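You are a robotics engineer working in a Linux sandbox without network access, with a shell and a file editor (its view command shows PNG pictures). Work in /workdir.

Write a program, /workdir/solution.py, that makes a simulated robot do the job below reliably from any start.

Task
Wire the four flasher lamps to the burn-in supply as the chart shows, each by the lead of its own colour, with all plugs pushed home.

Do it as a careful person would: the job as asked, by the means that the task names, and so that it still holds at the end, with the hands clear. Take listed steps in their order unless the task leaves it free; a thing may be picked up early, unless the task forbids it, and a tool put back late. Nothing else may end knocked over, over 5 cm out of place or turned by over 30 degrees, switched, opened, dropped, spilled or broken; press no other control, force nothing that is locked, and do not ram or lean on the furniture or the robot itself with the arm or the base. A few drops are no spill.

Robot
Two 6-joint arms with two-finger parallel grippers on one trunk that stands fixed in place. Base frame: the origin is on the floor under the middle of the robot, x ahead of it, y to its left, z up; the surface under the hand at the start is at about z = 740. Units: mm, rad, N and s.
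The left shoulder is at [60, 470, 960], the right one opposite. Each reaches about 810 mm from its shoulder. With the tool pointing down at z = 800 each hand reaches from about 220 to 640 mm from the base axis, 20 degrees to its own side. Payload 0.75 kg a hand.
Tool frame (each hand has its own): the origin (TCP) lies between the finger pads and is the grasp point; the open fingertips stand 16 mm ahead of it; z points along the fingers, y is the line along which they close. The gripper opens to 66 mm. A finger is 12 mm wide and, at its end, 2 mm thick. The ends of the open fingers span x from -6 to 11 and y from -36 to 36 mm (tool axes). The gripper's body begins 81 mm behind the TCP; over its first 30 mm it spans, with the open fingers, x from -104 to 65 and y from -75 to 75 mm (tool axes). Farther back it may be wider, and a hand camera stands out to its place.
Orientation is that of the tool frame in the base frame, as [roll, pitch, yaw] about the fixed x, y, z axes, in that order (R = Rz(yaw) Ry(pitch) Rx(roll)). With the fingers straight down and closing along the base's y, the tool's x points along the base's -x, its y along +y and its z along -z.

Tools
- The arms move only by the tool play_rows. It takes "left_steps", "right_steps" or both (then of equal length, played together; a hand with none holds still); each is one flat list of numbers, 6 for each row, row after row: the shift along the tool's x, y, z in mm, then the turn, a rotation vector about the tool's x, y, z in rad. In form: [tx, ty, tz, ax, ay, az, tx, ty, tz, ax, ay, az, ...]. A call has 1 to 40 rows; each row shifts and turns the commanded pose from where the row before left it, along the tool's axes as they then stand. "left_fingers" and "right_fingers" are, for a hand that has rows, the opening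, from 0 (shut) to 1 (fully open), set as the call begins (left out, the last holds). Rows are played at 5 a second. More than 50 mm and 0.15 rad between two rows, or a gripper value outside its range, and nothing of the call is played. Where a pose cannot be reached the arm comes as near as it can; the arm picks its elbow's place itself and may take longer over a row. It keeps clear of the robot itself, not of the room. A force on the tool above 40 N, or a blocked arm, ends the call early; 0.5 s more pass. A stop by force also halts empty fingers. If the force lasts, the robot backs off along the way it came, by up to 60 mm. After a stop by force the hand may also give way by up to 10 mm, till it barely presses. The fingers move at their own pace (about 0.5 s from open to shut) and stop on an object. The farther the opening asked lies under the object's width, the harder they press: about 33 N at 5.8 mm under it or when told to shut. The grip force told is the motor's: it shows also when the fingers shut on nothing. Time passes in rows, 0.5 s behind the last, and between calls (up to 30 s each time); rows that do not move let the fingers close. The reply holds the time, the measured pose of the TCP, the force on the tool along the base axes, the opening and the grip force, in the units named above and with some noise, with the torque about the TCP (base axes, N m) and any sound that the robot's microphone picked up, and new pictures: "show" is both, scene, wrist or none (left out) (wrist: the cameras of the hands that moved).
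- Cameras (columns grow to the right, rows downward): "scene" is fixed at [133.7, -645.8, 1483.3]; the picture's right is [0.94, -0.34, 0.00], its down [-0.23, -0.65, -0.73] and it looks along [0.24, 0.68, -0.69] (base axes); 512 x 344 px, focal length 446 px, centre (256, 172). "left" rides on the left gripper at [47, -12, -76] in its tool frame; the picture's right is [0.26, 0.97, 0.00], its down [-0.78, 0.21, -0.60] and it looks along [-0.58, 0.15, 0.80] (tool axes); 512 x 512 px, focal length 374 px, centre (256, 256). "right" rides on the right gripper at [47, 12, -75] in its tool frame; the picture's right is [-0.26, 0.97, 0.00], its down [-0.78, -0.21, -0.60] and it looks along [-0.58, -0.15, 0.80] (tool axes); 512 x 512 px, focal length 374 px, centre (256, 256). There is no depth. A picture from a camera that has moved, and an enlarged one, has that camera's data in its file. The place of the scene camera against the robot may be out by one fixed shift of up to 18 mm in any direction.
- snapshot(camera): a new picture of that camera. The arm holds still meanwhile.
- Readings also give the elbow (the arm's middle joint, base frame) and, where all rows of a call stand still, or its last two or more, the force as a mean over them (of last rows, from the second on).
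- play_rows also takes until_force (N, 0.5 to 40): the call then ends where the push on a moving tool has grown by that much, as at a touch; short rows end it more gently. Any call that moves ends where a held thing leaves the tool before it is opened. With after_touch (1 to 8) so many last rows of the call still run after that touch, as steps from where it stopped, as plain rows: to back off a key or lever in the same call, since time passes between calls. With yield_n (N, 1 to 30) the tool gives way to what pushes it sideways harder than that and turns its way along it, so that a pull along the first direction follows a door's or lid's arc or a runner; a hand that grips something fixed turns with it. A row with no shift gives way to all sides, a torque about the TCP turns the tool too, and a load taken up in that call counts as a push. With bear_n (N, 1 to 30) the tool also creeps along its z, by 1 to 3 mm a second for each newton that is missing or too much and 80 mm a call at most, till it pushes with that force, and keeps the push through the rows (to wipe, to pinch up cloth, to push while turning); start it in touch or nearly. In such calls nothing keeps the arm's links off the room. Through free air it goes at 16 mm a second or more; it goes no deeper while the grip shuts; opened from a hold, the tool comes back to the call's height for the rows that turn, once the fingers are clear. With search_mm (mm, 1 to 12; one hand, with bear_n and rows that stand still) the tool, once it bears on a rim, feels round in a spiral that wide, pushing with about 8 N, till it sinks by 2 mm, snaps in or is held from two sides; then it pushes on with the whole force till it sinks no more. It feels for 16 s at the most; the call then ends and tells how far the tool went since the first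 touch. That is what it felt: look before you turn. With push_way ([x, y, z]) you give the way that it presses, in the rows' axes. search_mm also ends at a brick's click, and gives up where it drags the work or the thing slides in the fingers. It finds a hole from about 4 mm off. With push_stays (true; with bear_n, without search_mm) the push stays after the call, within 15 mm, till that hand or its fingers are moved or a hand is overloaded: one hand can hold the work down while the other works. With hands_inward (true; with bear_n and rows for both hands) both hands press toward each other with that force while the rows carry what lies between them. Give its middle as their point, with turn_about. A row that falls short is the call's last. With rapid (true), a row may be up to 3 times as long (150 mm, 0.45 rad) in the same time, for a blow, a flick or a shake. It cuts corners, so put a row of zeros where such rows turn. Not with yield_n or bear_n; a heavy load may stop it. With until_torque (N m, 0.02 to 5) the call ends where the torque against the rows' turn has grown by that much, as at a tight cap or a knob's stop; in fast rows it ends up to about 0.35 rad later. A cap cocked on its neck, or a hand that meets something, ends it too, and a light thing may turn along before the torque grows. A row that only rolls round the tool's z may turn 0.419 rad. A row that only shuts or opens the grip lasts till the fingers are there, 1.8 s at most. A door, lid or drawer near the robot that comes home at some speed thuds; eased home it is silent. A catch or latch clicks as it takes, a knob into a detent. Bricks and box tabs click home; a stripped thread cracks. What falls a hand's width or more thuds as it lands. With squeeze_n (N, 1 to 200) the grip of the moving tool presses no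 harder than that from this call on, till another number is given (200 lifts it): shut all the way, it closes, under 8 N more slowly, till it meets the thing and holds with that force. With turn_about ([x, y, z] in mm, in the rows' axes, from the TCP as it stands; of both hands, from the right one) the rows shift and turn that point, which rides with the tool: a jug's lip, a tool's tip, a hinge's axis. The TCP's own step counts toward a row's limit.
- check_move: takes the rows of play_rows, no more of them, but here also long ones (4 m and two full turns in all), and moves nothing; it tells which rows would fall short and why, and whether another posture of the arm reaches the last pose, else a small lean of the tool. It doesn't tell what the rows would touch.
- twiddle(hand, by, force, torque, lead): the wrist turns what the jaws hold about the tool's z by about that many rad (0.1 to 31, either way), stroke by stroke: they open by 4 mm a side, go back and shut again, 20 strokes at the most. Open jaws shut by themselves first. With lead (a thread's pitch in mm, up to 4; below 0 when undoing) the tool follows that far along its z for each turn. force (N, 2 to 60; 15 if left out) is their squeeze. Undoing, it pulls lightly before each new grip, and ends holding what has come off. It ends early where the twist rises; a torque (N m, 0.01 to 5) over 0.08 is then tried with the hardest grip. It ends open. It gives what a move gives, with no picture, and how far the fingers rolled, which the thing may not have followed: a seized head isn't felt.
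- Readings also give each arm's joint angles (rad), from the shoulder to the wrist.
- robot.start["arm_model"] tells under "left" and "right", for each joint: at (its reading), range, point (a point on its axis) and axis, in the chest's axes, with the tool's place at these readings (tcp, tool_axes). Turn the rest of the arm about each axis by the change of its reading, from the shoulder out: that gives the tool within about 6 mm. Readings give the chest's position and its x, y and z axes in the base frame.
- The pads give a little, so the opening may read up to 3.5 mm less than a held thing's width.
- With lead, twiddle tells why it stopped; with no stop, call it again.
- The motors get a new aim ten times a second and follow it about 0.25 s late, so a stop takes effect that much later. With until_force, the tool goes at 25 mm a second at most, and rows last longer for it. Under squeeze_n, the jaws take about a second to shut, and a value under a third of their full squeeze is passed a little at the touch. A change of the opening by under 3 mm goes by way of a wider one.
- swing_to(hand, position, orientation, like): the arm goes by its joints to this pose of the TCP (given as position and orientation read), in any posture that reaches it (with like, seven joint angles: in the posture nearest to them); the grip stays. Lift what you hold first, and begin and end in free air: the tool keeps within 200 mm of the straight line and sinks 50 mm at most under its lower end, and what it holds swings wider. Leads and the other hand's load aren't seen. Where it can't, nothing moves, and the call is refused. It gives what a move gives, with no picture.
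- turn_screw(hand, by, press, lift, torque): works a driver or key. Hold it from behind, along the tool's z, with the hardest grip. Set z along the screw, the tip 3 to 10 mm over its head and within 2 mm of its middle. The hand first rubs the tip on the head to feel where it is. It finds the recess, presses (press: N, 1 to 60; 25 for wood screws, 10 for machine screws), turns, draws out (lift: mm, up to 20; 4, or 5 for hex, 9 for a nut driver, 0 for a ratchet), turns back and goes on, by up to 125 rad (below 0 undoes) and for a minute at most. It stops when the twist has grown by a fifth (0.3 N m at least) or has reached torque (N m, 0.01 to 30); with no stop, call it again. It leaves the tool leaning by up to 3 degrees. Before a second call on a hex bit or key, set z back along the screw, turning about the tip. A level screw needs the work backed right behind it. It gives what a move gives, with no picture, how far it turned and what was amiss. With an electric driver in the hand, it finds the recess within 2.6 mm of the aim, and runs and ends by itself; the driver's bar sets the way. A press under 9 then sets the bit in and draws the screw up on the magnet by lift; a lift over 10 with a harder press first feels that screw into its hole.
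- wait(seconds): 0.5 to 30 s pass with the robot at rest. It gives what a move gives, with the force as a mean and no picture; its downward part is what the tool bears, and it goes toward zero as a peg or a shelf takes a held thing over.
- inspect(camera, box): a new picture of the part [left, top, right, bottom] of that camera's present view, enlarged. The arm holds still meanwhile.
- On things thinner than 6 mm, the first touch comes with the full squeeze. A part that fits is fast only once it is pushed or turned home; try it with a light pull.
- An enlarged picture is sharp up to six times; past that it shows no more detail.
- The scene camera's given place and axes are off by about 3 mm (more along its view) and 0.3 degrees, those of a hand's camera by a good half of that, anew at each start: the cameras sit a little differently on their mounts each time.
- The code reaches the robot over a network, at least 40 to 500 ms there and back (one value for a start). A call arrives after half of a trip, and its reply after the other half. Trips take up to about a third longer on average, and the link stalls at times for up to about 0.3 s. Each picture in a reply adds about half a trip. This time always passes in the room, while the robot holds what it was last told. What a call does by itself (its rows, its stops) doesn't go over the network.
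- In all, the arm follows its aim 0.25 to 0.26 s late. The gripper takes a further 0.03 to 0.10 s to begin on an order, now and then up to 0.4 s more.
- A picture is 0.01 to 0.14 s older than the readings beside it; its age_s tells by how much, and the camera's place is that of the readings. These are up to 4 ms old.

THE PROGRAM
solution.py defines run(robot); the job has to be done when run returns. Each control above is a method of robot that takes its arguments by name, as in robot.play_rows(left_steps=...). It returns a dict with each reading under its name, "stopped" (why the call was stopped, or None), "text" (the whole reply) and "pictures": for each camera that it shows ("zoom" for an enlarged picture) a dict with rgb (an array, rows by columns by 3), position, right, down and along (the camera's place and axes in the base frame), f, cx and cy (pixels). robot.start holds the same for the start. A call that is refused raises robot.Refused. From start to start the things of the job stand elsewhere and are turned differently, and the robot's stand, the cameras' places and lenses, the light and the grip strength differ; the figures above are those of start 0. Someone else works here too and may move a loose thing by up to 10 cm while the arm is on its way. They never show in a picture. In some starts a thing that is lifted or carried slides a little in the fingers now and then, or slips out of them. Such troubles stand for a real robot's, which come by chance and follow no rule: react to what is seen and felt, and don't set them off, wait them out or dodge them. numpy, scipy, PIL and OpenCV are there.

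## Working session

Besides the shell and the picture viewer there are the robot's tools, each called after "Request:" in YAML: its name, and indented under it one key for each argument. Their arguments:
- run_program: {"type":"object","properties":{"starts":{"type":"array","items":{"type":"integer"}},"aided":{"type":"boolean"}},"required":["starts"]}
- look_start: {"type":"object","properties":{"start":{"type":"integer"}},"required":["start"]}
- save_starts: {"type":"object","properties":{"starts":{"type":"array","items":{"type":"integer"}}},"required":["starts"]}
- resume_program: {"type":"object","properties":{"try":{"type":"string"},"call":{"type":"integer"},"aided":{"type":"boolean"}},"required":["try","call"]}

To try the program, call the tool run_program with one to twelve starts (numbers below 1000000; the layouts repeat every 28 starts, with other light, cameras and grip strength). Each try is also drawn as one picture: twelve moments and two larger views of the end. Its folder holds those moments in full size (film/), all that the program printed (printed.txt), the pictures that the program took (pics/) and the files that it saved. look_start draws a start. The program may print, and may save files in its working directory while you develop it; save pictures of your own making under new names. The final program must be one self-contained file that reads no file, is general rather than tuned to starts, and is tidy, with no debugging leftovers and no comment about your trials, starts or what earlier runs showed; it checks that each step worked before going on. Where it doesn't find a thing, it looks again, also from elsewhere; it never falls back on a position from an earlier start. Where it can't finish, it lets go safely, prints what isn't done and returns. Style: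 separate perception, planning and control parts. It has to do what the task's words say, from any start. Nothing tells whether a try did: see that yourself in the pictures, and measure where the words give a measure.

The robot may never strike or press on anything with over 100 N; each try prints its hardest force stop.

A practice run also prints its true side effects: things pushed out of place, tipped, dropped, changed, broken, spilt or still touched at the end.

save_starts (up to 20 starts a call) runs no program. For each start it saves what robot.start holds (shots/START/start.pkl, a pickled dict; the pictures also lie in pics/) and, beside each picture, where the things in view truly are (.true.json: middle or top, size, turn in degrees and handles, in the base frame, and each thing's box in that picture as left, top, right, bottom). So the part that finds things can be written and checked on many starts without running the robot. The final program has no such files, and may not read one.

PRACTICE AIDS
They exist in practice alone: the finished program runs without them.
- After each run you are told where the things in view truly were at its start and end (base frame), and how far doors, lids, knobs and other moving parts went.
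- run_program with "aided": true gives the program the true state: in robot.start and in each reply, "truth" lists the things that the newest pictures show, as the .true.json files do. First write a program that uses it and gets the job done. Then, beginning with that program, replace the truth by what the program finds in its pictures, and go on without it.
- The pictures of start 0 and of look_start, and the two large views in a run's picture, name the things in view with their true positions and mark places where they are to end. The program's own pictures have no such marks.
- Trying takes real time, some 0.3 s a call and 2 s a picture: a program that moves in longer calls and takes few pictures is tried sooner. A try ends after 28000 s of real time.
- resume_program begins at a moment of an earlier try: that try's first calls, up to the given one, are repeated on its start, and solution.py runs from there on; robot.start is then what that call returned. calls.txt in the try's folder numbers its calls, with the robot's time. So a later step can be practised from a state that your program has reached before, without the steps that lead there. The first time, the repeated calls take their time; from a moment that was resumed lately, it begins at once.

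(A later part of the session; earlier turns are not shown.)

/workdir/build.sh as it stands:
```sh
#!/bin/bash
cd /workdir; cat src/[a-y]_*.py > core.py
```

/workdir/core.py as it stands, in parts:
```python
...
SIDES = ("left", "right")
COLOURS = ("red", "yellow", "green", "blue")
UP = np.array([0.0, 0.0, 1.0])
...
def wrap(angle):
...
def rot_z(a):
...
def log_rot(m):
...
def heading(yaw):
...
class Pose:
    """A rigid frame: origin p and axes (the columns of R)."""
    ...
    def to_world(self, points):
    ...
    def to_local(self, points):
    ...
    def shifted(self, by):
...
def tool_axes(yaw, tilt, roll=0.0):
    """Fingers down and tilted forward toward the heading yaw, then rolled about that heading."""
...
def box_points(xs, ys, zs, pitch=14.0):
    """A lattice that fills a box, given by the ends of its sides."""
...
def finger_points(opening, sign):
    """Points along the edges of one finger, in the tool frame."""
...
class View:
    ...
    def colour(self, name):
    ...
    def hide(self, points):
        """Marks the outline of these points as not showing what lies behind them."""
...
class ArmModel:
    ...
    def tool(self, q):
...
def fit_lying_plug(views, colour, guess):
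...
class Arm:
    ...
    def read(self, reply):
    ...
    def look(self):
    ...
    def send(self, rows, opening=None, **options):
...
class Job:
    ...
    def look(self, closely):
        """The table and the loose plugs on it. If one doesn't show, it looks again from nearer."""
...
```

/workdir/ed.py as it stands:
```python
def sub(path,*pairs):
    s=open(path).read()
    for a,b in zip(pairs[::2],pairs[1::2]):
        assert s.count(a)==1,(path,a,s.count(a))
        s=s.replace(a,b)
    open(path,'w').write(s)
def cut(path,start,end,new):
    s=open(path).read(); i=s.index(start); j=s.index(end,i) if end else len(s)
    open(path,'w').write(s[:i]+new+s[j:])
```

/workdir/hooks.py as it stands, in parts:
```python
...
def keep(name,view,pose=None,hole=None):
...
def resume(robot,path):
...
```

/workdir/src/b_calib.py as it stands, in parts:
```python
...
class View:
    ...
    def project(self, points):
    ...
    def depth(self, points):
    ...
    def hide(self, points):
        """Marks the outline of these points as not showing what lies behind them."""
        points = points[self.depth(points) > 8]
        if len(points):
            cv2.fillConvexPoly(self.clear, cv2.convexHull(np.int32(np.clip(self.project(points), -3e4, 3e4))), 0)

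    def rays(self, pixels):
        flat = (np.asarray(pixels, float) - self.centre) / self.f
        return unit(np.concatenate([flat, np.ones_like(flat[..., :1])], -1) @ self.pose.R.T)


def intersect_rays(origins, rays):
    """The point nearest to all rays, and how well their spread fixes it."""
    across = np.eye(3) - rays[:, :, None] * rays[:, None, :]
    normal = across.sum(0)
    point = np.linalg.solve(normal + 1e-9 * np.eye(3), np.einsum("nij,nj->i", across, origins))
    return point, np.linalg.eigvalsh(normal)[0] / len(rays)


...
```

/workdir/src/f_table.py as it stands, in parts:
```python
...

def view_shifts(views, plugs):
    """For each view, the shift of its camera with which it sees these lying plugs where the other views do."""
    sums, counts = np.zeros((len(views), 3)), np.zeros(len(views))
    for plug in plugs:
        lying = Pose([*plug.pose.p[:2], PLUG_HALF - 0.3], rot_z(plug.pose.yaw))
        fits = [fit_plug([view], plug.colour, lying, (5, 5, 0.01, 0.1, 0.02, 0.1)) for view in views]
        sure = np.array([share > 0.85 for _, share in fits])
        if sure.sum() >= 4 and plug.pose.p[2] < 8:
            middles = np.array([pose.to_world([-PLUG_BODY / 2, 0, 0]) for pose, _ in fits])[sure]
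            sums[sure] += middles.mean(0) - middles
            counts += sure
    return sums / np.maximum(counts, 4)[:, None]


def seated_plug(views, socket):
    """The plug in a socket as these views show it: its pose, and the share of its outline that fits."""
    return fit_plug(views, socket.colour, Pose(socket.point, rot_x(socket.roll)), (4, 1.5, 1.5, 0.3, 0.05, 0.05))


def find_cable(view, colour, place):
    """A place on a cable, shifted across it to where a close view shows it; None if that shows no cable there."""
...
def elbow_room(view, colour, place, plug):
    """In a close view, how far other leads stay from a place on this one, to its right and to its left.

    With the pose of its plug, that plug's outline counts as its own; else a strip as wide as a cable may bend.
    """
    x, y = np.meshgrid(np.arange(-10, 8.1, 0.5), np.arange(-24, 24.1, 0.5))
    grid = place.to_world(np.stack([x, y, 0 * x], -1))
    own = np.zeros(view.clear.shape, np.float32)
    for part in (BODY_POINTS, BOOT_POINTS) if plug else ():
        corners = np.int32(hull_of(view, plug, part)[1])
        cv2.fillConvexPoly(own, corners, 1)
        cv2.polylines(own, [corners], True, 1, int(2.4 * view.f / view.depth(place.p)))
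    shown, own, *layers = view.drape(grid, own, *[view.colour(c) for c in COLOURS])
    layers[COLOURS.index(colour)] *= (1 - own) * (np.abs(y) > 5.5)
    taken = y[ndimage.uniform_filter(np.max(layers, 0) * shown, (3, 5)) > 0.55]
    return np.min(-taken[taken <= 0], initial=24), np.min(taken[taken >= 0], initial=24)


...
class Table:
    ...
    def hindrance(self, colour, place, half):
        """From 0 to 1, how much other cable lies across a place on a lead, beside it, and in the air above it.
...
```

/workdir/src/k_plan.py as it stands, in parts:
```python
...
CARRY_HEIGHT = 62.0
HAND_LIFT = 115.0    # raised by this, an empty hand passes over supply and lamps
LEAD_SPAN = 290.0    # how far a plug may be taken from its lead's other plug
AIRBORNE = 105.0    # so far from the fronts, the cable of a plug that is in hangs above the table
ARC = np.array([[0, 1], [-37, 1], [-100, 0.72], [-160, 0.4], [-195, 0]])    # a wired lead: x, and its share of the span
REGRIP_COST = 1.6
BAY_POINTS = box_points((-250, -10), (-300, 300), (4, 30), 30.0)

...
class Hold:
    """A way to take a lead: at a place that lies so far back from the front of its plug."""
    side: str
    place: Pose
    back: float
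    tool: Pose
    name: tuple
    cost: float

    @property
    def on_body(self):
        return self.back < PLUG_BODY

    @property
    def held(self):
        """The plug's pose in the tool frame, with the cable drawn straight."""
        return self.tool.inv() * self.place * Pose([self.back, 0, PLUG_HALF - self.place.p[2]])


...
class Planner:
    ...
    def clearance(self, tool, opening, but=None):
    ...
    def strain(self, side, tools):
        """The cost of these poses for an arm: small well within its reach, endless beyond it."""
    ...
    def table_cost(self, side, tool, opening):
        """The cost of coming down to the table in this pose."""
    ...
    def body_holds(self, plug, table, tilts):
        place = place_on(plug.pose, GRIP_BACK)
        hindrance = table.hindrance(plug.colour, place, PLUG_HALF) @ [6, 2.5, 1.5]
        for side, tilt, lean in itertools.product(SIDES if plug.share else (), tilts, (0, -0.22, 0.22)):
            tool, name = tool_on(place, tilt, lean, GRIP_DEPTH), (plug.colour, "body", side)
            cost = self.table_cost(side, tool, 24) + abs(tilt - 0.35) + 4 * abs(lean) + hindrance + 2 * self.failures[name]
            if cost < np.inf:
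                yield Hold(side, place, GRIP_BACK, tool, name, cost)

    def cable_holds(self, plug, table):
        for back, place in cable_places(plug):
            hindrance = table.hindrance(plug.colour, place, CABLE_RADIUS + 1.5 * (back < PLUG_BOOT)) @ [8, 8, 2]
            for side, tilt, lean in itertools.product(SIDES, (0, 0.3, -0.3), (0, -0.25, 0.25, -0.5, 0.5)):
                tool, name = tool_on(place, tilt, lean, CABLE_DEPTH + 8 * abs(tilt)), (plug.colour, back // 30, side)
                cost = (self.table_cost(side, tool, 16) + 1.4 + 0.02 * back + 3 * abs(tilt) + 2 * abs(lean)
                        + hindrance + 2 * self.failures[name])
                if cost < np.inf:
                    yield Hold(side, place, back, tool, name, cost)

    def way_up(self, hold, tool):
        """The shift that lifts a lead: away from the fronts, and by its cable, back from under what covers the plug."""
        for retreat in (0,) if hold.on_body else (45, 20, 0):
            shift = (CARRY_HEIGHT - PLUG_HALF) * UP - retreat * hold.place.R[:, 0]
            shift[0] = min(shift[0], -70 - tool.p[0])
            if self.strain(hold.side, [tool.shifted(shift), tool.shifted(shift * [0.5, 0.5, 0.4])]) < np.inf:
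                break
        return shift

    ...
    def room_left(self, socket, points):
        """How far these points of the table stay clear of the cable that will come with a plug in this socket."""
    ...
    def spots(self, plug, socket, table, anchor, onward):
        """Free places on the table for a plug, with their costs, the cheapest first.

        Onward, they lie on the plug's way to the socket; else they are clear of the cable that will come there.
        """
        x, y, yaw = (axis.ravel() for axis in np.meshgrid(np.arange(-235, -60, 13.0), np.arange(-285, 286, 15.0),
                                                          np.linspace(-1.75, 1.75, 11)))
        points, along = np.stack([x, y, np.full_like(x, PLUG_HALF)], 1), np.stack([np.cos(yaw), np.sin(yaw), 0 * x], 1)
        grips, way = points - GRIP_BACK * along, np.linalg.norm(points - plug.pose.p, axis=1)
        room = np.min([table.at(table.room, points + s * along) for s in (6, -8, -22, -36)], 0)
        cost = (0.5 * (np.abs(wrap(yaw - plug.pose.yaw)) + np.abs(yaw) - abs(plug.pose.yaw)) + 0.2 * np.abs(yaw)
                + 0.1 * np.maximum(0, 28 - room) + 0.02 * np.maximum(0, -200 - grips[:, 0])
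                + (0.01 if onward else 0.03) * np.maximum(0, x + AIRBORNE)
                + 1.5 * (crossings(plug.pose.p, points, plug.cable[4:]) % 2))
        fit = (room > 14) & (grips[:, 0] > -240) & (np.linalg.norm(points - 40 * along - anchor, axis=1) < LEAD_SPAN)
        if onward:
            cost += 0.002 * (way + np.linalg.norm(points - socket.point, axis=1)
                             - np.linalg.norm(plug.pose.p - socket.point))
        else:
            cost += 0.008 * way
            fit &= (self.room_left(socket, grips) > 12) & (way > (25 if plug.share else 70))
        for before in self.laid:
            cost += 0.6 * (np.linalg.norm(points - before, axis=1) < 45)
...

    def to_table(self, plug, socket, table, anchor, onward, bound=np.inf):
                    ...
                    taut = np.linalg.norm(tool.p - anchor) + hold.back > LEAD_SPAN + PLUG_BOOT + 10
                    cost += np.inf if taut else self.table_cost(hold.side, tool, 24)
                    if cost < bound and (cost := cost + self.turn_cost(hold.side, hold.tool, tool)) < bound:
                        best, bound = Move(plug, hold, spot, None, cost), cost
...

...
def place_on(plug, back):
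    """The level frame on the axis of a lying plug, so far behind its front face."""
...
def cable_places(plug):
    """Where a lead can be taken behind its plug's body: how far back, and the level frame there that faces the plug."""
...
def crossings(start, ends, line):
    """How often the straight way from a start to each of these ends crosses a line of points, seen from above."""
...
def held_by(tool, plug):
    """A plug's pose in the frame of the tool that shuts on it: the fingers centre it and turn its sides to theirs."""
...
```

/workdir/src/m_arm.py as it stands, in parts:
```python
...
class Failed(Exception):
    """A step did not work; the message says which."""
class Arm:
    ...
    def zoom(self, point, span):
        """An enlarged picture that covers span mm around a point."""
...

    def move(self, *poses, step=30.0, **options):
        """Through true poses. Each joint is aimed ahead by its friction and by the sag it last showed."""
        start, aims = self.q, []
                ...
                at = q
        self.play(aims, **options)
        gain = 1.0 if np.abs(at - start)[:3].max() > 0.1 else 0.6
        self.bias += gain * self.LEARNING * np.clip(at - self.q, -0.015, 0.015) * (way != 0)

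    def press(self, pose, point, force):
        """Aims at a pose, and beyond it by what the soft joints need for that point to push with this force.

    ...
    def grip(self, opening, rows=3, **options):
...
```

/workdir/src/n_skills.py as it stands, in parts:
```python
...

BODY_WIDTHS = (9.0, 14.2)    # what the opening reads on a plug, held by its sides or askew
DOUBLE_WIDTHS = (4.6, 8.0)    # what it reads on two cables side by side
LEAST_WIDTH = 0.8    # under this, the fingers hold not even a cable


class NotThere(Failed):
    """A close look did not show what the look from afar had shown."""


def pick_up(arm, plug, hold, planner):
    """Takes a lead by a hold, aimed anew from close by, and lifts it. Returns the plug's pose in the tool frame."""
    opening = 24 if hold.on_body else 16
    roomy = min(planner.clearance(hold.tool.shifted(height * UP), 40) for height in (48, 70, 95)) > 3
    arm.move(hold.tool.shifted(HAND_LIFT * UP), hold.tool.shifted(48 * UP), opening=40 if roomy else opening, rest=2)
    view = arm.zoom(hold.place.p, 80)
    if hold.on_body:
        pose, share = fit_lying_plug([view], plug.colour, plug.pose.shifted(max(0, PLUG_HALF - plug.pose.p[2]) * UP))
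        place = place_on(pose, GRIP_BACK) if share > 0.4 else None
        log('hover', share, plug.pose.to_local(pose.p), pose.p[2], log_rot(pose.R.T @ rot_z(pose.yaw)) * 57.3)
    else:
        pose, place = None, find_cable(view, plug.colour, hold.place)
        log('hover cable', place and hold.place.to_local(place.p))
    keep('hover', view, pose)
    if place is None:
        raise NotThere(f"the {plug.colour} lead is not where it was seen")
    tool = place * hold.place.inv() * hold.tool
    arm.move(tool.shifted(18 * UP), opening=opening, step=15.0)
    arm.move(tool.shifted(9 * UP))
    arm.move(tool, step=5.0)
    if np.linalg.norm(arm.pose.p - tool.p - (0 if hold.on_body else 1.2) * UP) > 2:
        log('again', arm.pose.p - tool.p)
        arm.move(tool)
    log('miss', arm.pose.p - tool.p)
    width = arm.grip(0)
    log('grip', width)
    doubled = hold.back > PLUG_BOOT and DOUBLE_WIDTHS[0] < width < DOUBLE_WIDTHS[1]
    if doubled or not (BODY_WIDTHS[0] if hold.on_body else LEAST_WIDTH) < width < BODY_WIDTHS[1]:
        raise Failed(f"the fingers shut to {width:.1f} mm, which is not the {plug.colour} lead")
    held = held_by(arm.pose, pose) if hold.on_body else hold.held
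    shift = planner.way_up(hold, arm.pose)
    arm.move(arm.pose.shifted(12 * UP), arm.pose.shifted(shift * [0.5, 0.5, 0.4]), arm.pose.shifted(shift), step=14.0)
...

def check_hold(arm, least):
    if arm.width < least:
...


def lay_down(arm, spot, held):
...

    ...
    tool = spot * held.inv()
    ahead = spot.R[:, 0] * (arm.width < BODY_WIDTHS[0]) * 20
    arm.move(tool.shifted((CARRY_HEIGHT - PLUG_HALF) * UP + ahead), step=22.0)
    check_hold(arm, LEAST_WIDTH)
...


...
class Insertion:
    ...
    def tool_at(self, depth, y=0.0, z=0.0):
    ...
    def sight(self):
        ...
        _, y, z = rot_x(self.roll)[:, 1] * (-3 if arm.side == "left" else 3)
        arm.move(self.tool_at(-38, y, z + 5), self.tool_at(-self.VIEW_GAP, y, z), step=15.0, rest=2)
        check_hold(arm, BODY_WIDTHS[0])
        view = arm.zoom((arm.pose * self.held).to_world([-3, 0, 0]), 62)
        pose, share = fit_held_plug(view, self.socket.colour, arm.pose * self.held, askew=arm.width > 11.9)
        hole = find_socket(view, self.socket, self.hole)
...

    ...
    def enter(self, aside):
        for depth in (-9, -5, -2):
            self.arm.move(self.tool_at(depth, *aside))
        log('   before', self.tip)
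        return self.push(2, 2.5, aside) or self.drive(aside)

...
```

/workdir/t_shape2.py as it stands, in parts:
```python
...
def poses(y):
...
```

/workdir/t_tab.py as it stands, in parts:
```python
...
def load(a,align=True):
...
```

View /workdir/tmp/s.png

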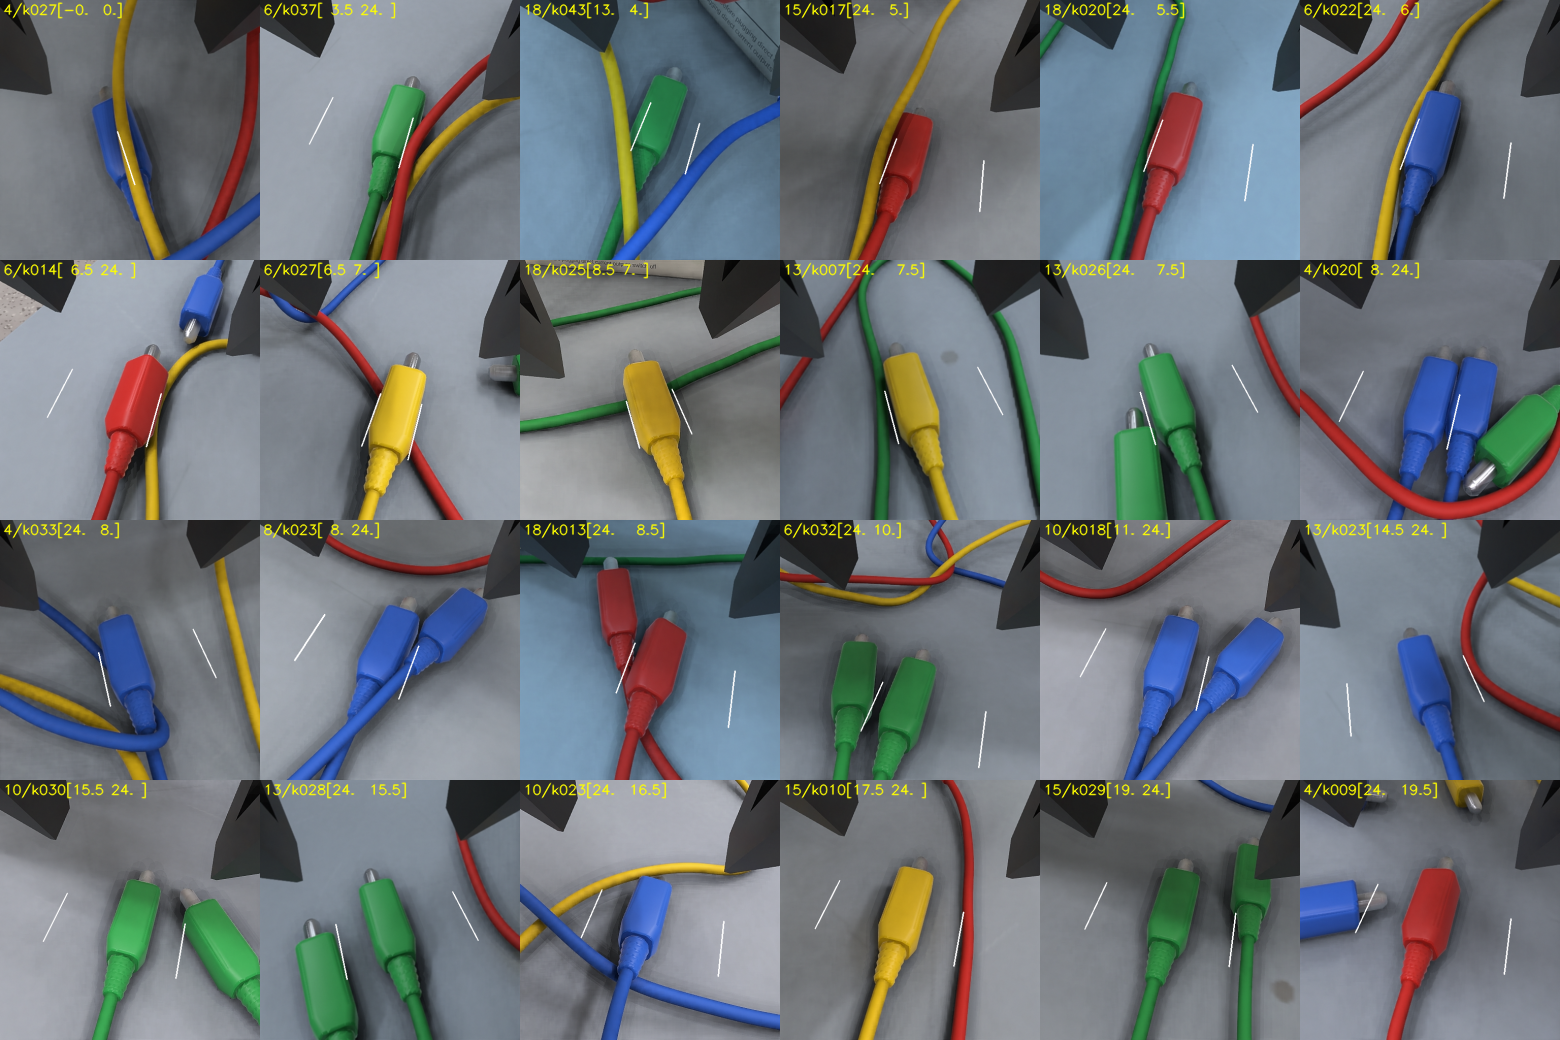

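```bash
cd /workdir && python - <<'EOF'
import re
cases='4/27 6/37 18/43 15/17 18/20 6/22 6/14 6/27 18/25 13/7 13/26 4/20 4/33 18/13 6/32 10/18'.split()
for c in cases:
    s,k=c.split('/'); L=open(f'runs/024_start{s}/log.txt').read().split('\n')
    i=[j for j,l in enumerate(L) if l.startswith(f'== k{int(k)-1} ')][0]
    out=[]
    for l in L[i+1:]:
        if l.startswith(('==','overlaps')): break
        if l.startswith('   push') and 'pop' not in l: continue
        out.append(l[:95].strip())
    print(c,' | '.join(out)[:520]); 
EOF
cat tmp/shift.txt
```

```text
4/27 MOVE blue [-73.6  61.4   3.9] ('blue', 'body', 'right') 9.0 -> lamp cost 9.1 | hover 0.72 [-3.   3.7  1.4] 7.04 [-2.3  1.5 -0. ] | miss [-0.4 -0.4 -0.8] | grip 10.8 | !! 321 {'heard': 'pop', 'stopped in row 11 (right hand)': 'the force on the tool passed its | STOP [-103.3  -96.5   88.4] [-4.4 -2.1  0.6] 10.7 | PRINT Trying again, as the right arm was stopped: stopped in row 11 (right hand): the force on | socket yellow supply 0.05 | PRINT The plug has come out of the yellow lead's socket on the supply.
6/37 MOVE green [-156.7   88.     5. ] ('green', 'body', 'left') 7.0 -> lamp cost 7.4 | hover 0.75 [ 0.9 -1.7  0.6] 5.79 [-1.5 -2.5  0. ] | miss [-0.4  0.5  1.6] | grip 10.7 | sight 0.68 [ 0.7 -1.6 -0. ] [ 0.   1.1 -0.2] hole [ 0.  -1.  -0.4] roll 0.0 | before [-1.4  0.1 -0. ]
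18/43 MOVE green [-44.   10.4   5.1] ('green', 'body', 'left') 10.0 -> lamp cost 10.2 | hover 0.71 [ 1.3 -1.1  0.4] 5.63 [4.8 0.6 0. ] | again [ 0.8 -0.1  5.4] | miss [ 1.2 -0.4  5. ] | grip 11.7 | sight 0.77 [ 0.6 -0.7  0.8] [ 0.  -6.2  0.4] hole [ 0.  -0.1  1.5] roll 0.1 | before [-3.1  0.1  0.2]
15/17 MOVE red [-108.7  -84.8    5.9] ('red', 'body', 'left') 8.5 -> supply cost 8.7 | hover 0.89 [ 1.3  1.3 -0.3] 5.63 [-1.6 -1.7  0. ] | again [ 2.4 -1.3  1.8] | miss [ 2.1 -0.9  1.8] | grip 10.7 | sight 0.73 [-0.2  0.4 -0.6] [-0.   1.3  0.2] hole [0.  0.2 0. ] roll -0.1 | before [-2.1 -0.7  0.6] | socket red supply 0.9
18/20 MOVE red [ -89.1 -112.6    3.6] ('red', 'body', 'left') 0.2 -> lamp cost 0.5 | hover 0.98 [ 0.1 -0.9  1.8] 5.36 [-0.8 -0.8  0. ] | miss [-0.7  0.4 -0.1] | grip 11.0 | sight 0.92 [ 0.9 -1.3  0.4] [-0.  -0.4 -1.2] hole [0.  0.6 1.2] roll 0.2 | before [-2.1  0.2  0. ]
6/22 MOVE blue [-121.6  150.6    4.5] ('blue', 'body', 'left') 2.1 -> supply cost 2.4 | hover 0.82 [-0.3 -0.1  1.9] 6.35 [-3.   0.2 -0. ] | miss [-0.7  0.2  0.8] | grip 10.9 | sight 0.94 [ 3.6 -1.   1.6] [-0.   0.9  1.6] hole [ 0.   0.9 -0.4] roll -0.1 | before [-3.5  0.4 -0.5]
6/14 MOVE red [-221.4  127.3    5.8] ('red', 'body', 'left') 0.6 -> lamp cost 1.1 | hover 0.94 [-0.1 -1.8  0.4] 6.3 [29.5 -0.5 -0.1] | miss [ 0.5 -1.1  1. ] | grip 13.4 | sight 0.91 [-0.3 -0.7  1.3] [-0.   1.9  2.7] hole [ 0.  -1.2  0.6] roll 0.2 | before [-1.9  0.   0.5]
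6/27 MOVE yellow [-141.    40.4    8.1] ('yellow', 'body', 'left') 1.8 -> (array([-170.,  -30.,    6 | hover 0.99 [-1.9 -2.3  0.5] 8.58 [-0.2  1.9 -0. ] | miss [-0.8 -0.4  0.4] | grip 11.1
18/25 MOVE yellow [-84.2 -37.    8.4] ('yellow', 'body', 'right') 3.2 -> lamp cost 3.4 | hover 0.99 [-0.4 -0.4  0. ] 8.34 [-5.  10.  -0.4] | again [-1.4  1.   1.4] | miss [-0.6  1.9  1.6] | grip 10.9 | sight 0.86 [-0.6  0.1  0.4] [ 0.   0.1 -0.2] hole [ 0.  -0.4 -0.7] roll 0.1 | before [-2.6  1.  -1.1]
13/7 MOVE yellow [-157.3 -119.1    4.4] ('yellow', 'body', 'right') 0.0 -> lamp cost 0.3 | hover 0.92 [-0.8 -1.5  1.1] 5.45 [-0.4  0.5 -0. ] | again [ 0.3 -0.4  3.1] | miss [ 0.5 -0.   2.9] | grip 10.9 | sight 0.86 [ 0.1 -0.6  0.2] [-0.  -0.  -1.2] hole [ 0.   0.3 -0.4] roll 0.0 | before [-2.7  0.9 -0.9]
13/26 MOVE green [-183.4   27.2    5.3] ('green', 'body', 'right') 1.7 -> supply cost 2.1 | hover 0.8 [-0.6 -0.3  0.3] 5.68 [1.3 0.2 0. ] | again [-1.9  6.5 10.7] | miss [-2.7  8.3  6.3] | grip 10.7 | PRINT Trying again, as the plug lies so in the hand that it can't go into the green lead's sock
4/20 MOVE blue [-141.6  125.4    3.6] ('blue', 'body', 'left') 4.1 -> supply cost 5.6 | hover 0.78 [-2.2 -0.2  1.9] 5.45 [-0.5 -1.2  0. ] | again [ 1.3 -1.5  8.2] | miss [ 2.3 -3.1  8.1] | grip 10.2 | !! 249 {'stopped in row 4 (left hand)': 'the held thing left the tool; the commanded pose is | STOP [-159.8  129.3   36.6] [1.  0.4 2. ] 0.0 | PRINT Trying again, as the left arm was stopped: stopped in row 4 (left hand): the held thing l
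4/33 MOVE blue [-97.6 -84.    6.9] ('blue', 'body', 'right') 5.3 -> lamp cost 5.4 | hover 0.78 [-0.2 -0.3  0.1] 7.05 [11.  -2.2 -0.2] | miss [0.5 1.1 0.8] | grip 11.0 | !! 390 {'heard': 'pop'} | sight 0.84 [-0.8  0.5  0.5] [-0.  -1.7 -1.2] hole [ 0.   0.8 -0.3] roll -0.1 | before [-1.8  0.9 -0.1] | socket blue supply 0.05 | PRINT The plug has come out of the blue lead's socket on the supply.
18/13 MOVE red [-127.9 -114.     3.7] ('red', 'body', 'left') 2.6 -> supply cost 2.7 | hover 0.81 [-0.1 -0.8  2.1] 5.56 [-24.6  -3.1   0.7] | again [1.5 0.1 2. ] | miss [ 1.4 -0.6  1.2] | grip 12.5 | sight 0.73 [ 0.7 -0.8 -0.9] [-0.  -0.6 -0.6] hole [ 0.  -0.7  0.5] roll 0.0 | before [-1.8  0.8 -0.6]
6/32 MOVE green [-185.5    8.8    6. ] ('green', 'body', 'left') 2.7 -> supply cost 3.0 | hover 0.82 [-1.5  0.4 -0.4] 5.53 [-0.6  1.2 -0. ] | again [-0.7 -3.5  3.2] | miss [-0.6 -3.4  3.1] | grip 11.0 | sight 0.73 [ 1.2 -1.8  0.2] [ 0.   3.  -1.2] hole [ 0.   0.3 -0.3] roll -0.3 | before [-2.2 -0.8  0.3]
10/18 MOVE blue [-199.6   76.3    5.3] ('blue', 'body', 'left') 2.5 -> supply cost 2.7 | hover 0.96 [0.2 0.4 0.2] 5.47 [ 0.1 -0.1 -0. ] | again [ 0.7 -0.3  4.1] | miss [ 1.3 -0.7  4. ] | grip 11.0 | sight 0.94 [ 0.6 -0.  -0.8] [ 0.   1.8 -0.7] hole [0.  0.2 0.5] roll -0.2 | before [-4.  -0.4 -0.6]
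024_start8 
 [[   8.      8.      0.87    3.23 3421.      8.      0.87    3.23 3421.  ]
 [   8.      8.      0.78    3.28 3236.      8.      0.82    5.61 3543.  ]
 [   7.      7.      0.82    3.3  2951.      7.      0.89    5.42 3329.  ]
 [   6.      6.      0.78    3.38 2702.      6.      0.85    5.36 3009.  ]
 [   5.      5.      0.75    2.75 2329.      5.      0.83    5.06 2716.  ]
 [   5.      5.      0.71    2.78 2386.      5.      0.8     4.75 2733.  ]
 [   6.      5.      0.75    3.04 2490.      6.      0.79    4.67 2831.  ]
 [   5.      5.      0.8     3.33 2475.      5.      0.75    5.79 2367.  ]
 [   4.      4.      0.64    2.29 1962.      4.      0.73    3.92 2147.  ]] 
 [[ 0.28  0.52  0.46 -0.93 -0.28  0.16]
 [-2.34 -1.43 -3.02  2.33  1.96  1.32]
 [-0.05  0.04 -0.   -0.01 -0.01  0.02]]
```

```bash
cd /workdir && cat > t_hang.py <<'EOF'
import dev,core,glob,re; from dev import *
for run in sorted(glob.glob('runs/024*')):
    out=[]
    for f in sorted(glob.glob(run+'/k*_table.pkl')):
        views,sockets,pl=pickle.load(open(f,'rb'))
        for side in SIDES:
            V=[v for v in views[:6] if v.side==side]; v=V[0]; v.clear[:]=1; tool=pl.models[side].tool(v.q)
            for sign in (1,-1): v.hide(tool.to_world(finger_points(66,sign)))
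            near=cv2.dilate(1-v.clear,np.ones((61,61)))
            n=[int((np.min([w.colour(c) for w in V],0)*near>.5).sum()) for c in COLOURS]
            if max(n)>0: out.append((f[-14:-10],side[0],n))
    print(run,out,flush=True)
EOF
python t_hang.py; cat tmp/shift.txt | tail -14
```

```text
runs/024_start10 [('k014', 'l', [0, 0, 0, 80]), ('k017', 'l', [0, 0, 0, 27])]
runs/024_start13 []
runs/024_start15 [('k019', 'r', [0, 12, 0, 0]), ('k021', 'r', [0, 14, 0, 0]), ('k024', 'r', [0, 2, 0, 0])]
runs/024_start17 []
runs/024_start18 [('k001', 'l', [0, 0, 180, 0]), ('k003', 'l', [0, 0, 257, 0]), ('k005', 'l', [0, 0, 214, 0]), ('k007', 'l', [0, 21, 193, 0]), ('k009', 'l', [0, 18, 190, 0]), ('k012', 'l', [0, 0, 299, 0]), ('k015', 'l', [0, 0, 226, 0]), ('k017', 'l', [0, 0, 201, 0]), ('k019', 'l', [0, 0, 301, 0]), ('k022', 'l', [0, 0, 267, 0]), ('k024', 'l', [0, 0, 420, 0]), ('k027', 'l', [0, 0, 225, 0]), ('k029', 'l', [0, 0, 155, 0]), ('k032', 'l', [0, 0, 473, 0]), ('k034', 'l', [0, 0, 357, 0]), ('k036', 'l', [0, 0, 305, 0]), ('k039', 'l', [0, 0, 399, 0]), ('k042', 'l', [0, 0, 311, 0]), ('k045', 'l', [0, 0, 505, 0])]
runs/024_start4 []
runs/024_start6 []
runs/024_start8 [('k026', 'l', [0, 0, 0, 1275]), ('k028', 'l', [0, 0, 0, 1005]), ('k030', 'l', [0, 0, 0, 1033]), ('k033', 'l', [0, 0, 0, 1826]), ('k036', 'l', [0, 0, 0, 979]), ('k038', 'l', [0, 0, 0, 975]), ('k040', 'l', [0, 0, 0, 1987]), ('k044', 'l', [0, 0, 0, 702]), ('k046', 'l', [0, 0, 0, 751]), ('k047', 'l', [0, 0, 0, 745]), ('k049', 'l', [0, 0, 0, 714]), ('k050', 'l', [0, 0, 0, 748]), ('k052', 'l', [0, 0, 0, 690]), ('k053', 'l', [0, 0, 0, 729]), ('k055', 'l', [0, 0, 0, 754]), ('k057', 'l', [0, 0, 0, 682]), ('k059', 'l', [0, 0, 0, 698]), ('k061', 'l', [0, 0, 0, 777]), ('k063', 'l', [0, 0, 0, 802]), ('k064', 'l', [0, 0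, 0, 812]), ('k066', 'l', [0, 0, 0, 783]), ('k067', 'l', [0, 0, 0, 802]), ('k069', 'l', [0, 0, 0, 766])]
 [-0.05  0.04 -0.   -0.01 -0.01  0.02]]
024_start4 
 [[   8.      8.      0.88    4.5  3132.      8.      0.88    4.5  3132.  ]
 [   7.      7.      0.85    4.83 2766.      7.      0.84    6.03 2994.  ]
 [   7.      7.      0.92    4.46 2823.      7.      0.84    5.2  2805.  ]
 [   7.      7.      0.83    4.39 2519.      7.      0.78    5.82 2466.  ]
 [   6.      6.      0.77    4.82 2725.      5.      0.75    5.93 2769.  ]
 [   5.      5.      0.72    4.72 2422.      5.      0.77    5.32 2435.  ]
 [   5.      5.      0.74    5.08 2373.      4.      0.85    5.86 2517.  ]
 [   4.      3.      0.67    3.94 1511.      2.      0.65    4.98 1445.  ]
 [   4.      4.      0.73    4.6  2045.      3.      0.73    6.13 2133.  ]] 
 [[-0.73  1.2   0.73 -1.14 -0.08  0.14]
 [-1.42 -1.51 -2.21  0.95  2.51  1.63]
 [ 0.01  0.04  0.03 -0.02 -0.02 -0.05]]
```

```bash
cd /workdir && cp -r src tmp/src_ctx5 && python - <<'EOF'
from ed import *
cut('src/f_table.py','def view_shifts(','def seated_plug(','''def hangs_on_hand(views, sockets):
    """Whether a lead's colour keeps its place by the fingers in all these views of one open hand."""
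    kept = np.ones((len(COLOURS), 1, 1)) * cv2.dilate(1 - views[0].clear, np.ones((61, 61)))
    for view, socket in itertools.product(views, sockets):
        if socket.kind == "lamp":
            lamp = silhouette(view, socket.point + box_points((0, 60), (-32, 32), (-SOCKET_HEIGHT, 75), 200))
            kept[COLOURS.index(socket.colour)] *= view.colour(socket.colour) * (1 - lamp) > 0.5
    return kept.sum((1, 2)).max() > 250


''')
cut('src/f_table.py','    own = np.zeros(view.clear.shape','    shown, own,','''    own = np.zeros_like(view.clear)
    for part in (BODY_POINTS, BOOT_POINTS) if plug else ():
        own |= silhouette(view, plug.to_world(part))
    own = cv2.dilate(own, np.ones((int(2.2 * view.f / view.depth(place.p)),) * 2))
''')
cut('src/b_calib.py','        points = points[self.depth(points) > 8]','    def rays(','''        self.clear &= 1 - silhouette(self, points)

''')
sub('src/b_calib.py','''def intersect_rays(''','''def silhouette(view, points):
    """A mask of the pixels inside the outline of these points."""
    mask, points = np.zeros_like(view.clear), points[view.depth(points) > 8]
    if len(points):
        cv2.fillConvexPoly(mask, cv2.convexHull(np.int32(np.clip(view.project(points), -3e4, 3e4))), 1)
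    return mask


def intersect_rays(''')

# arm: arrival check
sub('src/m_arm.py','''    def move(self, *poses, step=30.0, **options):
        """Through true poses. Each joint is aimed ahead by its friction and by the sag it last showed."""''',
'''    def move(self, *poses, step=30.0, within=np.inf, **options):
        """Through true poses. Each joint is aimed ahead by its friction and by the sag it last showed.

        It fails, and stops pressing, if the tool does not come to rest within so many mm of the last pose.
        """''',
'''        self.play(aims, **options)
        gain =''','''        self.play(aims, **options)
        if np.linalg.norm(self.pose.p - poses[-1].p) > within:
            log('BLOCKED', self.pose.p - poses[-1].p, self.force)
            self.play([self.q + self.bias])
            raise Failed(f"something is in the way of the {self.side} hand")
        gain =''')

# skills
cut('src/n_skills.py','BODY_WIDTHS = ','def check_hold(','''BODY_WIDTHS = (9.0, 14.2)    # what the opening reads on a plug
SQUARE_WIDTH = 11.85    # over this, the plug is askew, held by two of its edges, or it is not alone in the fingers
DOUBLE_WIDTHS = (4.6, 8.0)    # what the opening reads on two cables side by side
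LEAST_WIDTH = 0.8    # under this, the fingers hold not even a cable


class NotThere(Failed):
    """A close look did not show what the look from afar had shown."""


def aim_closely(arm, plug, hold, opening, insist):
    """Looks from just above a hold. Returns the plug's pose, if held by its body, and the tool pose to take it.

    The open fingers step aside from a neighbour. Unless it insists, it leaves a lead that has another on top.
    """
    view = arm.zoom(hold.place.p, 80)
    if hold.on_body:
        pose, share = fit_lying_plug([view], plug.colour, plug.pose.shifted(max(0, PLUG_HALF - plug.pose.p[2]) * UP))
        place = place_on(pose, GRIP_BACK) if share > 0.4 else None
        half = np.abs(BODY_POINTS @ pose.R.T @ heading(pose.yaw + np.pi / 2)).max()
        log('hover', share, plug.pose.to_local(pose.p), pose.p[2], log_rot(pose.R.T @ rot_z(pose.yaw)) * 57.3)
    else:
        pose, place, half = None, find_cable(view, plug.colour, hold.place), 4.0
        log('hover cable', place and hold.place.to_local(place.p))
    keep('hover', view, pose)
    if place is None:
        raise NotThere(f"the {plug.colour} lead is not where it was seen")
    room = np.array(elbow_room(view, plug.colour, place, pose))
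    if room.min() < half / 2 and not insist:
        raise Failed(f"another lead lies on the {plug.colour} one")
    from_right, from_left = np.maximum(opening / 2 + 3.5 - room, 0)
    play = max(0.0, opening / 2 - half - 0.8)
    log('room', room, float(np.clip(from_right - from_left, -play, play)))
    return pose, place * Pose([0, np.clip(from_right - from_left, -play, play), 0]) * hold.place.inv() * hold.tool


def come_down(arm, tool, opening, to_table):
    """Lowers the open hand to a pose. Fingers that lean and have to reach the table close in as they go."""
    dip = to_table * abs(tool.R[2, 1]) * opening / 2
    arm.move(tool.shifted(18 * UP), opening=opening, step=15.0)
    arm.move(tool.shifted((9 + dip) * UP))
    arm.move(tool.shifted(dip * UP), step=5.0, within=9.0)
    if dip > 1:
        arm.move(tool.shifted(dip / 2 * UP), opening=opening / 2, rest=2)
    if np.linalg.norm(arm.pose.p - tool.p - (1.2 + dip / 2) * to_table * UP) > 2:
        log('again', arm.pose.p - tool.p)
        arm.move(tool, within=6.5)
    log('miss', arm.pose.p - tool.p, round(dip, 1))


def pick_up(arm, plug, hold, planner):
    """Takes a lead by a hold and lifts it. Returns the plug's pose in the tool frame."""
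    opening, insist = 24 if hold.on_body else 16, planner.failures[hold.name] >= 2
    roomy = min(planner.clearance(hold.tool.shifted(height * UP), 40) for height in (48, 70, 95)) > 3
    arm.move(hold.tool.shifted(HAND_LIFT * UP), hold.tool.shifted(48 * UP), opening=40 if roomy else opening, rest=2)
    pose, tool = aim_closely(arm, plug, hold, opening, insist)
    come_down(arm, tool, opening, not hold.on_body)
    width = arm.grip(0)
    log('grip', width)
    if hold.on_body:
        square = np.abs(tool.R[:, 1] @ pose.R[:, 1:]).max() > np.cos(0.2)
        fits = BODY_WIDTHS[0] < width < (SQUARE_WIDTH if square and not insist else BODY_WIDTHS[1])
    else:
        doubled = hold.back > PLUG_BOOT and DOUBLE_WIDTHS[0] < width < DOUBLE_WIDTHS[1]
        fits = LEAST_WIDTH < width < BODY_WIDTHS[1] and not doubled
    if not fits:
        raise Failed(f"the fingers shut to {width:.1f} mm, which is not the {plug.colour} lead alone")
    held = held_by(arm.pose, pose) if hold.on_body else hold.held
    shift = planner.way_up(hold, arm.pose)
    arm.move(arm.pose.shifted(12 * UP), arm.pose.shifted(shift * [0.5, 0.5, 0.4]), arm.pose.shifted(shift), step=14.0)
    check_hold(arm, BODY_WIDTHS[0] if hold.on_body else LEAST_WIDTH)
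    return held


''')
sub('src/n_skills.py',
'''        arm.move(self.tool_at(-38, y, z + 5), self.tool_at(-self.VIEW_GAP, y, z), step=15.0, rest=2)
''','''        arm.move(self.tool_at(-38, y, z + 5), step=15.0, within=12.0)
        arm.move(self.tool_at(-self.VIEW_GAP, y, z), step=8.0, within=9.0, rest=2)
''',
'askew=arm.width > 11.9','askew=arm.width > SQUARE_WIDTH',
'''            self.arm.move(self.tool_at(depth, *aside))
''','''            self.arm.move(self.tool_at(depth, *aside), within=6.0)
''',
'''    ahead = spot.R[:, 0] * (arm.width < BODY_WIDTHS[0]) * 20
''','''    ahead = spot.R[:, 0] * (arm.width < BODY_WIDTHS[0]) * DRAW_BACK
''')

# planner
sub('src/k_plan.py',
'''REGRIP_COST = 1.6
''','''DRAW_BACK = 20.0    # how far a plug that hangs by its cable is drawn backward as it is laid down
HAIRPIN, BAY_DEPTH = 230.0, 270.0    # the length of a lead that lies doubled, and of the table before the fronts
REGRIP_COST = 1.6
''',
'''    name: tuple
    cost: float

    @property
    def on_body''','''    name: tuple
    cost: float
    covered: bool = False    # whether the plug has to be drawn from under another lead

    @property
    def on_body''',
'@ [6, 2.5, 1.5]','@ [11, 2.5, 1.5]',
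'''        for back, place in cable_places(plug):
''','''        covered = not plug.share or table.hindrance(plug.colour, place_on(plug.pose, GRIP_BACK), PLUG_HALF)[::2].max() > 0.2
        for back, place in cable_places(plug):
''',
'+ 3 * abs(tilt) + 2 * abs(lean)','+ 3 * abs(tilt) + 3.5 * abs(lean)',
'yield Hold(side, place, back, tool, name, cost)','yield Hold(side, place, back, tool, name, cost, covered)',
'for retreat in (0,) if hold.on_body else (45, 20, 0):','for retreat in (45, 20, 0) if hold.covered else (0,):',
'''        if onward:
            cost += 0.002 *''','''        if not any(other.filled for other in self.sockets if other.colour == plug.colour):
            cost += 0.012 * np.maximum(0, HAIRPIN * np.cos(yaw) - x - BAY_DEPTH) * (not onward)
        if onward:
            cost += 0.002 *''',
'''                    cost += np.inf if taut else self.table_cost(hold.side, tool, 24)
''','''                    above = tool.shifted((CARRY_HEIGHT - PLUG_HALF) * UP + DRAW_BACK * spot.R[:, 0])
                    cost += np.inf if taut else self.table_cost(hold.side, tool, 24) + self.strain(hold.side, [above])
''')
EOF
grep -n "cost = (0.5" -B8 -A22 src/k_plan.py
```

```text
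234-
235-        Onward, they lie on the plug's way to the socket; else they are clear of the cable that will come there.
236-        """
237-        x, y, yaw = (axis.ravel() for axis in np.meshgrid(np.arange(-235, -60, 13.0), np.arange(-285, 286, 15.0),
238-                                                          np.linspace(-1.75, 1.75, 11)))
239-        points, along = np.stack([x, y, np.full_like(x, PLUG_HALF)], 1), np.stack([np.cos(yaw), np.sin(yaw), 0 * x], 1)
240-        grips, way = points - GRIP_BACK * along, np.linalg.norm(points - plug.pose.p, axis=1)
241-        room = np.min([table.at(table.room, points + s * along) for s in (6, -8, -22, -36)], 0)
242:        cost = (0.5 * (np.abs(wrap(yaw - plug.pose.yaw)) + np.abs(yaw) - abs(plug.pose.yaw)) + 0.2 * np.abs(yaw)
243-                + 0.1 * np.maximum(0, 28 - room) + 0.02 * np.maximum(0, -200 - grips[:, 0])
244-                + (0.01 if onward else 0.03) * np.maximum(0, x + AIRBORNE)
245-                + 1.5 * (crossings(plug.pose.p, points, plug.cable[4:]) % 2))
246-        fit = (room > 14) & (grips[:, 0] > -240) & (np.linalg.norm(points - 40 * along - anchor, axis=1) < LEAD_SPAN)
247-        if not any(other.filled for other in self.sockets if other.colour == plug.colour):
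248-            cost += 0.012 * np.maximum(0, HAIRPIN * np.cos(yaw) - x - BAY_DEPTH) * (not onward)
249-        if onward:
250-            cost += 0.002 * (way + np.linalg.norm(points - socket.point, axis=1)
251-                             - np.linalg.norm(plug.pose.p - socket.point))
252-        else:
253-            cost += 0.008 * way
254-            fit &= (self.room_left(socket, grips) > 12) & (way > (25 if plug.share else 70))
255-        for before in self.laid:
256-            cost += 0.6 * (np.linalg.norm(points - before, axis=1) < 45)
257-        return [(Pose(points[k], rot_z(yaw[k])), cost[k]) for k in np.flatnonzero(fit)[np.argsort(cost[fit])]]
258-
259-    def to_table(self, plug, socket, table, anchor, onward, bound=np.inf):
260-        """The best move, if cheaper than bound, that lays a plug down: where a hand can take it onward, or aside."""
261-        holds = sorted([*self.body_holds(plug, table, (0.35, 0.6, 0.1, -0.2)), *self.cable_holds(plug, table)],
262-                       key=lambda hold: hold.cost)
263-        holds = list({hold.name: hold for hold in reversed(holds)}.values())[::-1][:6]
264-        last_leg = {side: self.way_in(side, USUAL_HOLD, socket)[1] if onward else 0.0 for side in SIDES}
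```

```bash
cd /workdir && python - <<'EOF'
from ed import *
cut('src/k_plan.py','        cost = (0.5 * (np.abs(wrap(yaw - plug.pose.yaw))','        for before in self.laid','''        turn = np.abs(wrap(yaw - plug.pose.yaw))
        cost = (0.1 * np.maximum(0, 28 - room) + 0.02 * np.maximum(0, -200 - grips[:, 0])
                + 1.5 * (crossings(plug.pose.p, points, plug.cable[4:]) % 2))
        fit = (room > 14) & (grips[:, 0] > -240) & (np.linalg.norm(points - 40 * along - anchor, axis=1) < LEAD_SPAN)
        if not any(other.filled for other in self.sockets if other.colour == plug.colour):
            cost += 0.01 * np.maximum(0, HAIRPIN * np.cos(yaw) - x - BAY_DEPTH)
        if onward:
            detour = way + np.linalg.norm(points - socket.point, axis=1) - np.linalg.norm(plug.pose.p - socket.point)
            cost += (0.5 * (turn - abs(plug.pose.yaw)) + 0.7 * np.abs(yaw) + 0.002 * detour
                     + 0.01 * np.maximum(0, x + AIRBORNE))
        else:
            cost += 0.6 * turn + 0.1 * np.abs(yaw) + 0.008 * way + 0.03 * np.maximum(0, x + AIRBORNE)
            fit &= (self.room_left(socket, grips) > 12) & (way > (25 if plug.share else 70))
''')
EOF
./build.sh
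cat > solution.py <<'EOF'
import sys; sys.path.insert(0,'/workdir')
import hooks, core
from dev import *
def run(robot):
    job=hooks.resume(robot,'/workdir/runs/024_start8/ck_300.pkl')
    arm=job.arms['left']
    def shot(name):
        v=arm.look(); hooks.keep('hover',v); print(name,arm.pose.p,arm.width,arm.heard,int((v.colour('blue')>.5).sum()))
    shot('start')
    low=Pose([-150,170,45],tool_axes(-0.6,0.2))
    arm.move(low.shifted(80*UP),low); shot('low')
    for k in range(3):
        arm.grip(0); arm.grip(66)
    shot('opened and shut')
    def shake(row,n,**kw):
        row=np.array(row,float); rows=[]
        for k in range(n): rows+=[row,-row]
        arm.send(rows+[np.zeros(6)]*2,rapid=True,**kw)
    shake([0,0,0,0,0,.4],6); shot('twisted')
    shake([0,50,0,0,0,0],6); shot('shaken y')
    shake([0,0,-70,0,0,0],6); shot('shaken z')
    shake([40,0,0,0,0,0],6); shot('shaken x')
    arm.move(low.shifted(120*UP)); shot('up')
EOF
head -c 600 runs/024_start8/calls.txt; sed -n 298,303p runs/024_start8/calls.txt | cut -c1-200
```

```text
1 4.4 s play_rows
2 9.0 s play_rows
3 15.7 s play_rows
4 20.8 s play_rows
5 25.8 s play_rows
6 31.7 s play_rows
7 36.1 s play_rows
8 40.1 s play_rows
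9 46.8 s play_rows
10 52.1 s play_rows
11 57.2 s play_rows
12 63.0 s play_rows
13 67.3 s play_rows
14 71.4 s play_rows
15 77.6 s play_rows
16 81.9 s play_rows
17 85.8 s play_rows
18 89.7 s play_rows
19 93.2 s play_rows
20 96.1 s play_rows
21 101.7 s play_rows
22 105.7 s play_rows
23 112.7 s play_rows
24 115.9 s play_rows
25 119.5 s play_rows
26 123.7 s play_rows
27 130.8 s snapshot
28 131.5 s snapshot
29 132.8 s snapshot
30 135.2 s play_rows
31 1298 782.1 s play_rows
299 785.7 s play_rows
300 790.6 s play_rows
301 802.3 s play_rows
302 802.9 s inspect
303 804.7 s play_rows
```

Request:
resume_program:
  try: "024_start8"
  call: 300

```text
start 8: the program ran to its end; ended at 814 s after 20 calls; force stops 1, the hardest at 46 N; side effects: none; picture: runs/025_start8/film.png
truly, at the start (base frame, mm): blue lead middle [337.0, 316.0, 742.0]; blue plug middle [294.0, 201.0, 746.0], turned 86.0 degrees; blue plug middle [337.0, 193.0, 746.0], turned 86.0 degrees; yellow lead middle [440.0, 299.0, 742.0]; yellow plug middle [424.0, 177.0, 746.0], turned 103.0 degrees; yellow plug middle [468.0, 179.0, 746.0], turned 94.0 degrees; green lead middle [312.0, -256.0, 742.0]; green plug middle [318.0, -133.0, 746.0], turned -100.0 degrees; green plug middle [361.0, -143.0, 746.0], turned -117.0 degrees; red lead middle [382.0, -88.0, 742.0]; red plug middle [354.0, 36.0, 746.0], turned -90.0 degrees; red plug middle [397.0, 26.0, 746.0], turned -107.0 degrees
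truly, at the end (base frame, mm): blue lead middle [207.0, 139.0, 716.0]; blue plug middle [304.0, 155.0, 746.0], turned 96.0 degrees; blue plug middle [328.0, 141.0, 747.0], turned -5.0 degrees; yellow lead middle [440.0, 297.0, 742.0]; yellow plug middle [424.0, 177.0, 746.0], turned 101.0 degrees; yellow plug middle [467.0, 176.0, 746.0], turned 89.0 degrees; green lead middle [312.0, -256.0, 742.0]; green plug middle [318.0, -133.0, 746.0], turned -100.0 degrees; green plug middle [361.0, -143.0, 746.0], turned -58.0 degrees; red lead middle [383.0, -84.0, 742.0]; red plug middle [365.0, 44.0, 746.0], turned -68.0 degrees; red plug middle [397.0, 26.0, 746.0], turned -165.0 degrees; black knob middle [353.0, 515.0, 749.0], turned -90.0 degrees; parts holder middle [483.0, 508.0, 748.0], turned -90.0 degrees; scrap tray middle [433.0, -400.0, 755.0], turned -90.0 degrees
start [-194.   231.8  328. ] 65.9 None 1402
low [-132.3  185.2   62. ] 65.8 None 4
opened and shut [-133.5  188.1   59.3] 66.1 None 3
twisted [-133.5  189.6   58. ] 66.1 None 1
shaken y [-134.6  189.7   55.9] 66.1 None 14
shaken z [-128.9  189.4   64.6] 66.1 None 26
shaken x [-139.6  191.    58.8] 66.1 None 10
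up [-143.5  184.   171.6] 66.1 None 1142
```

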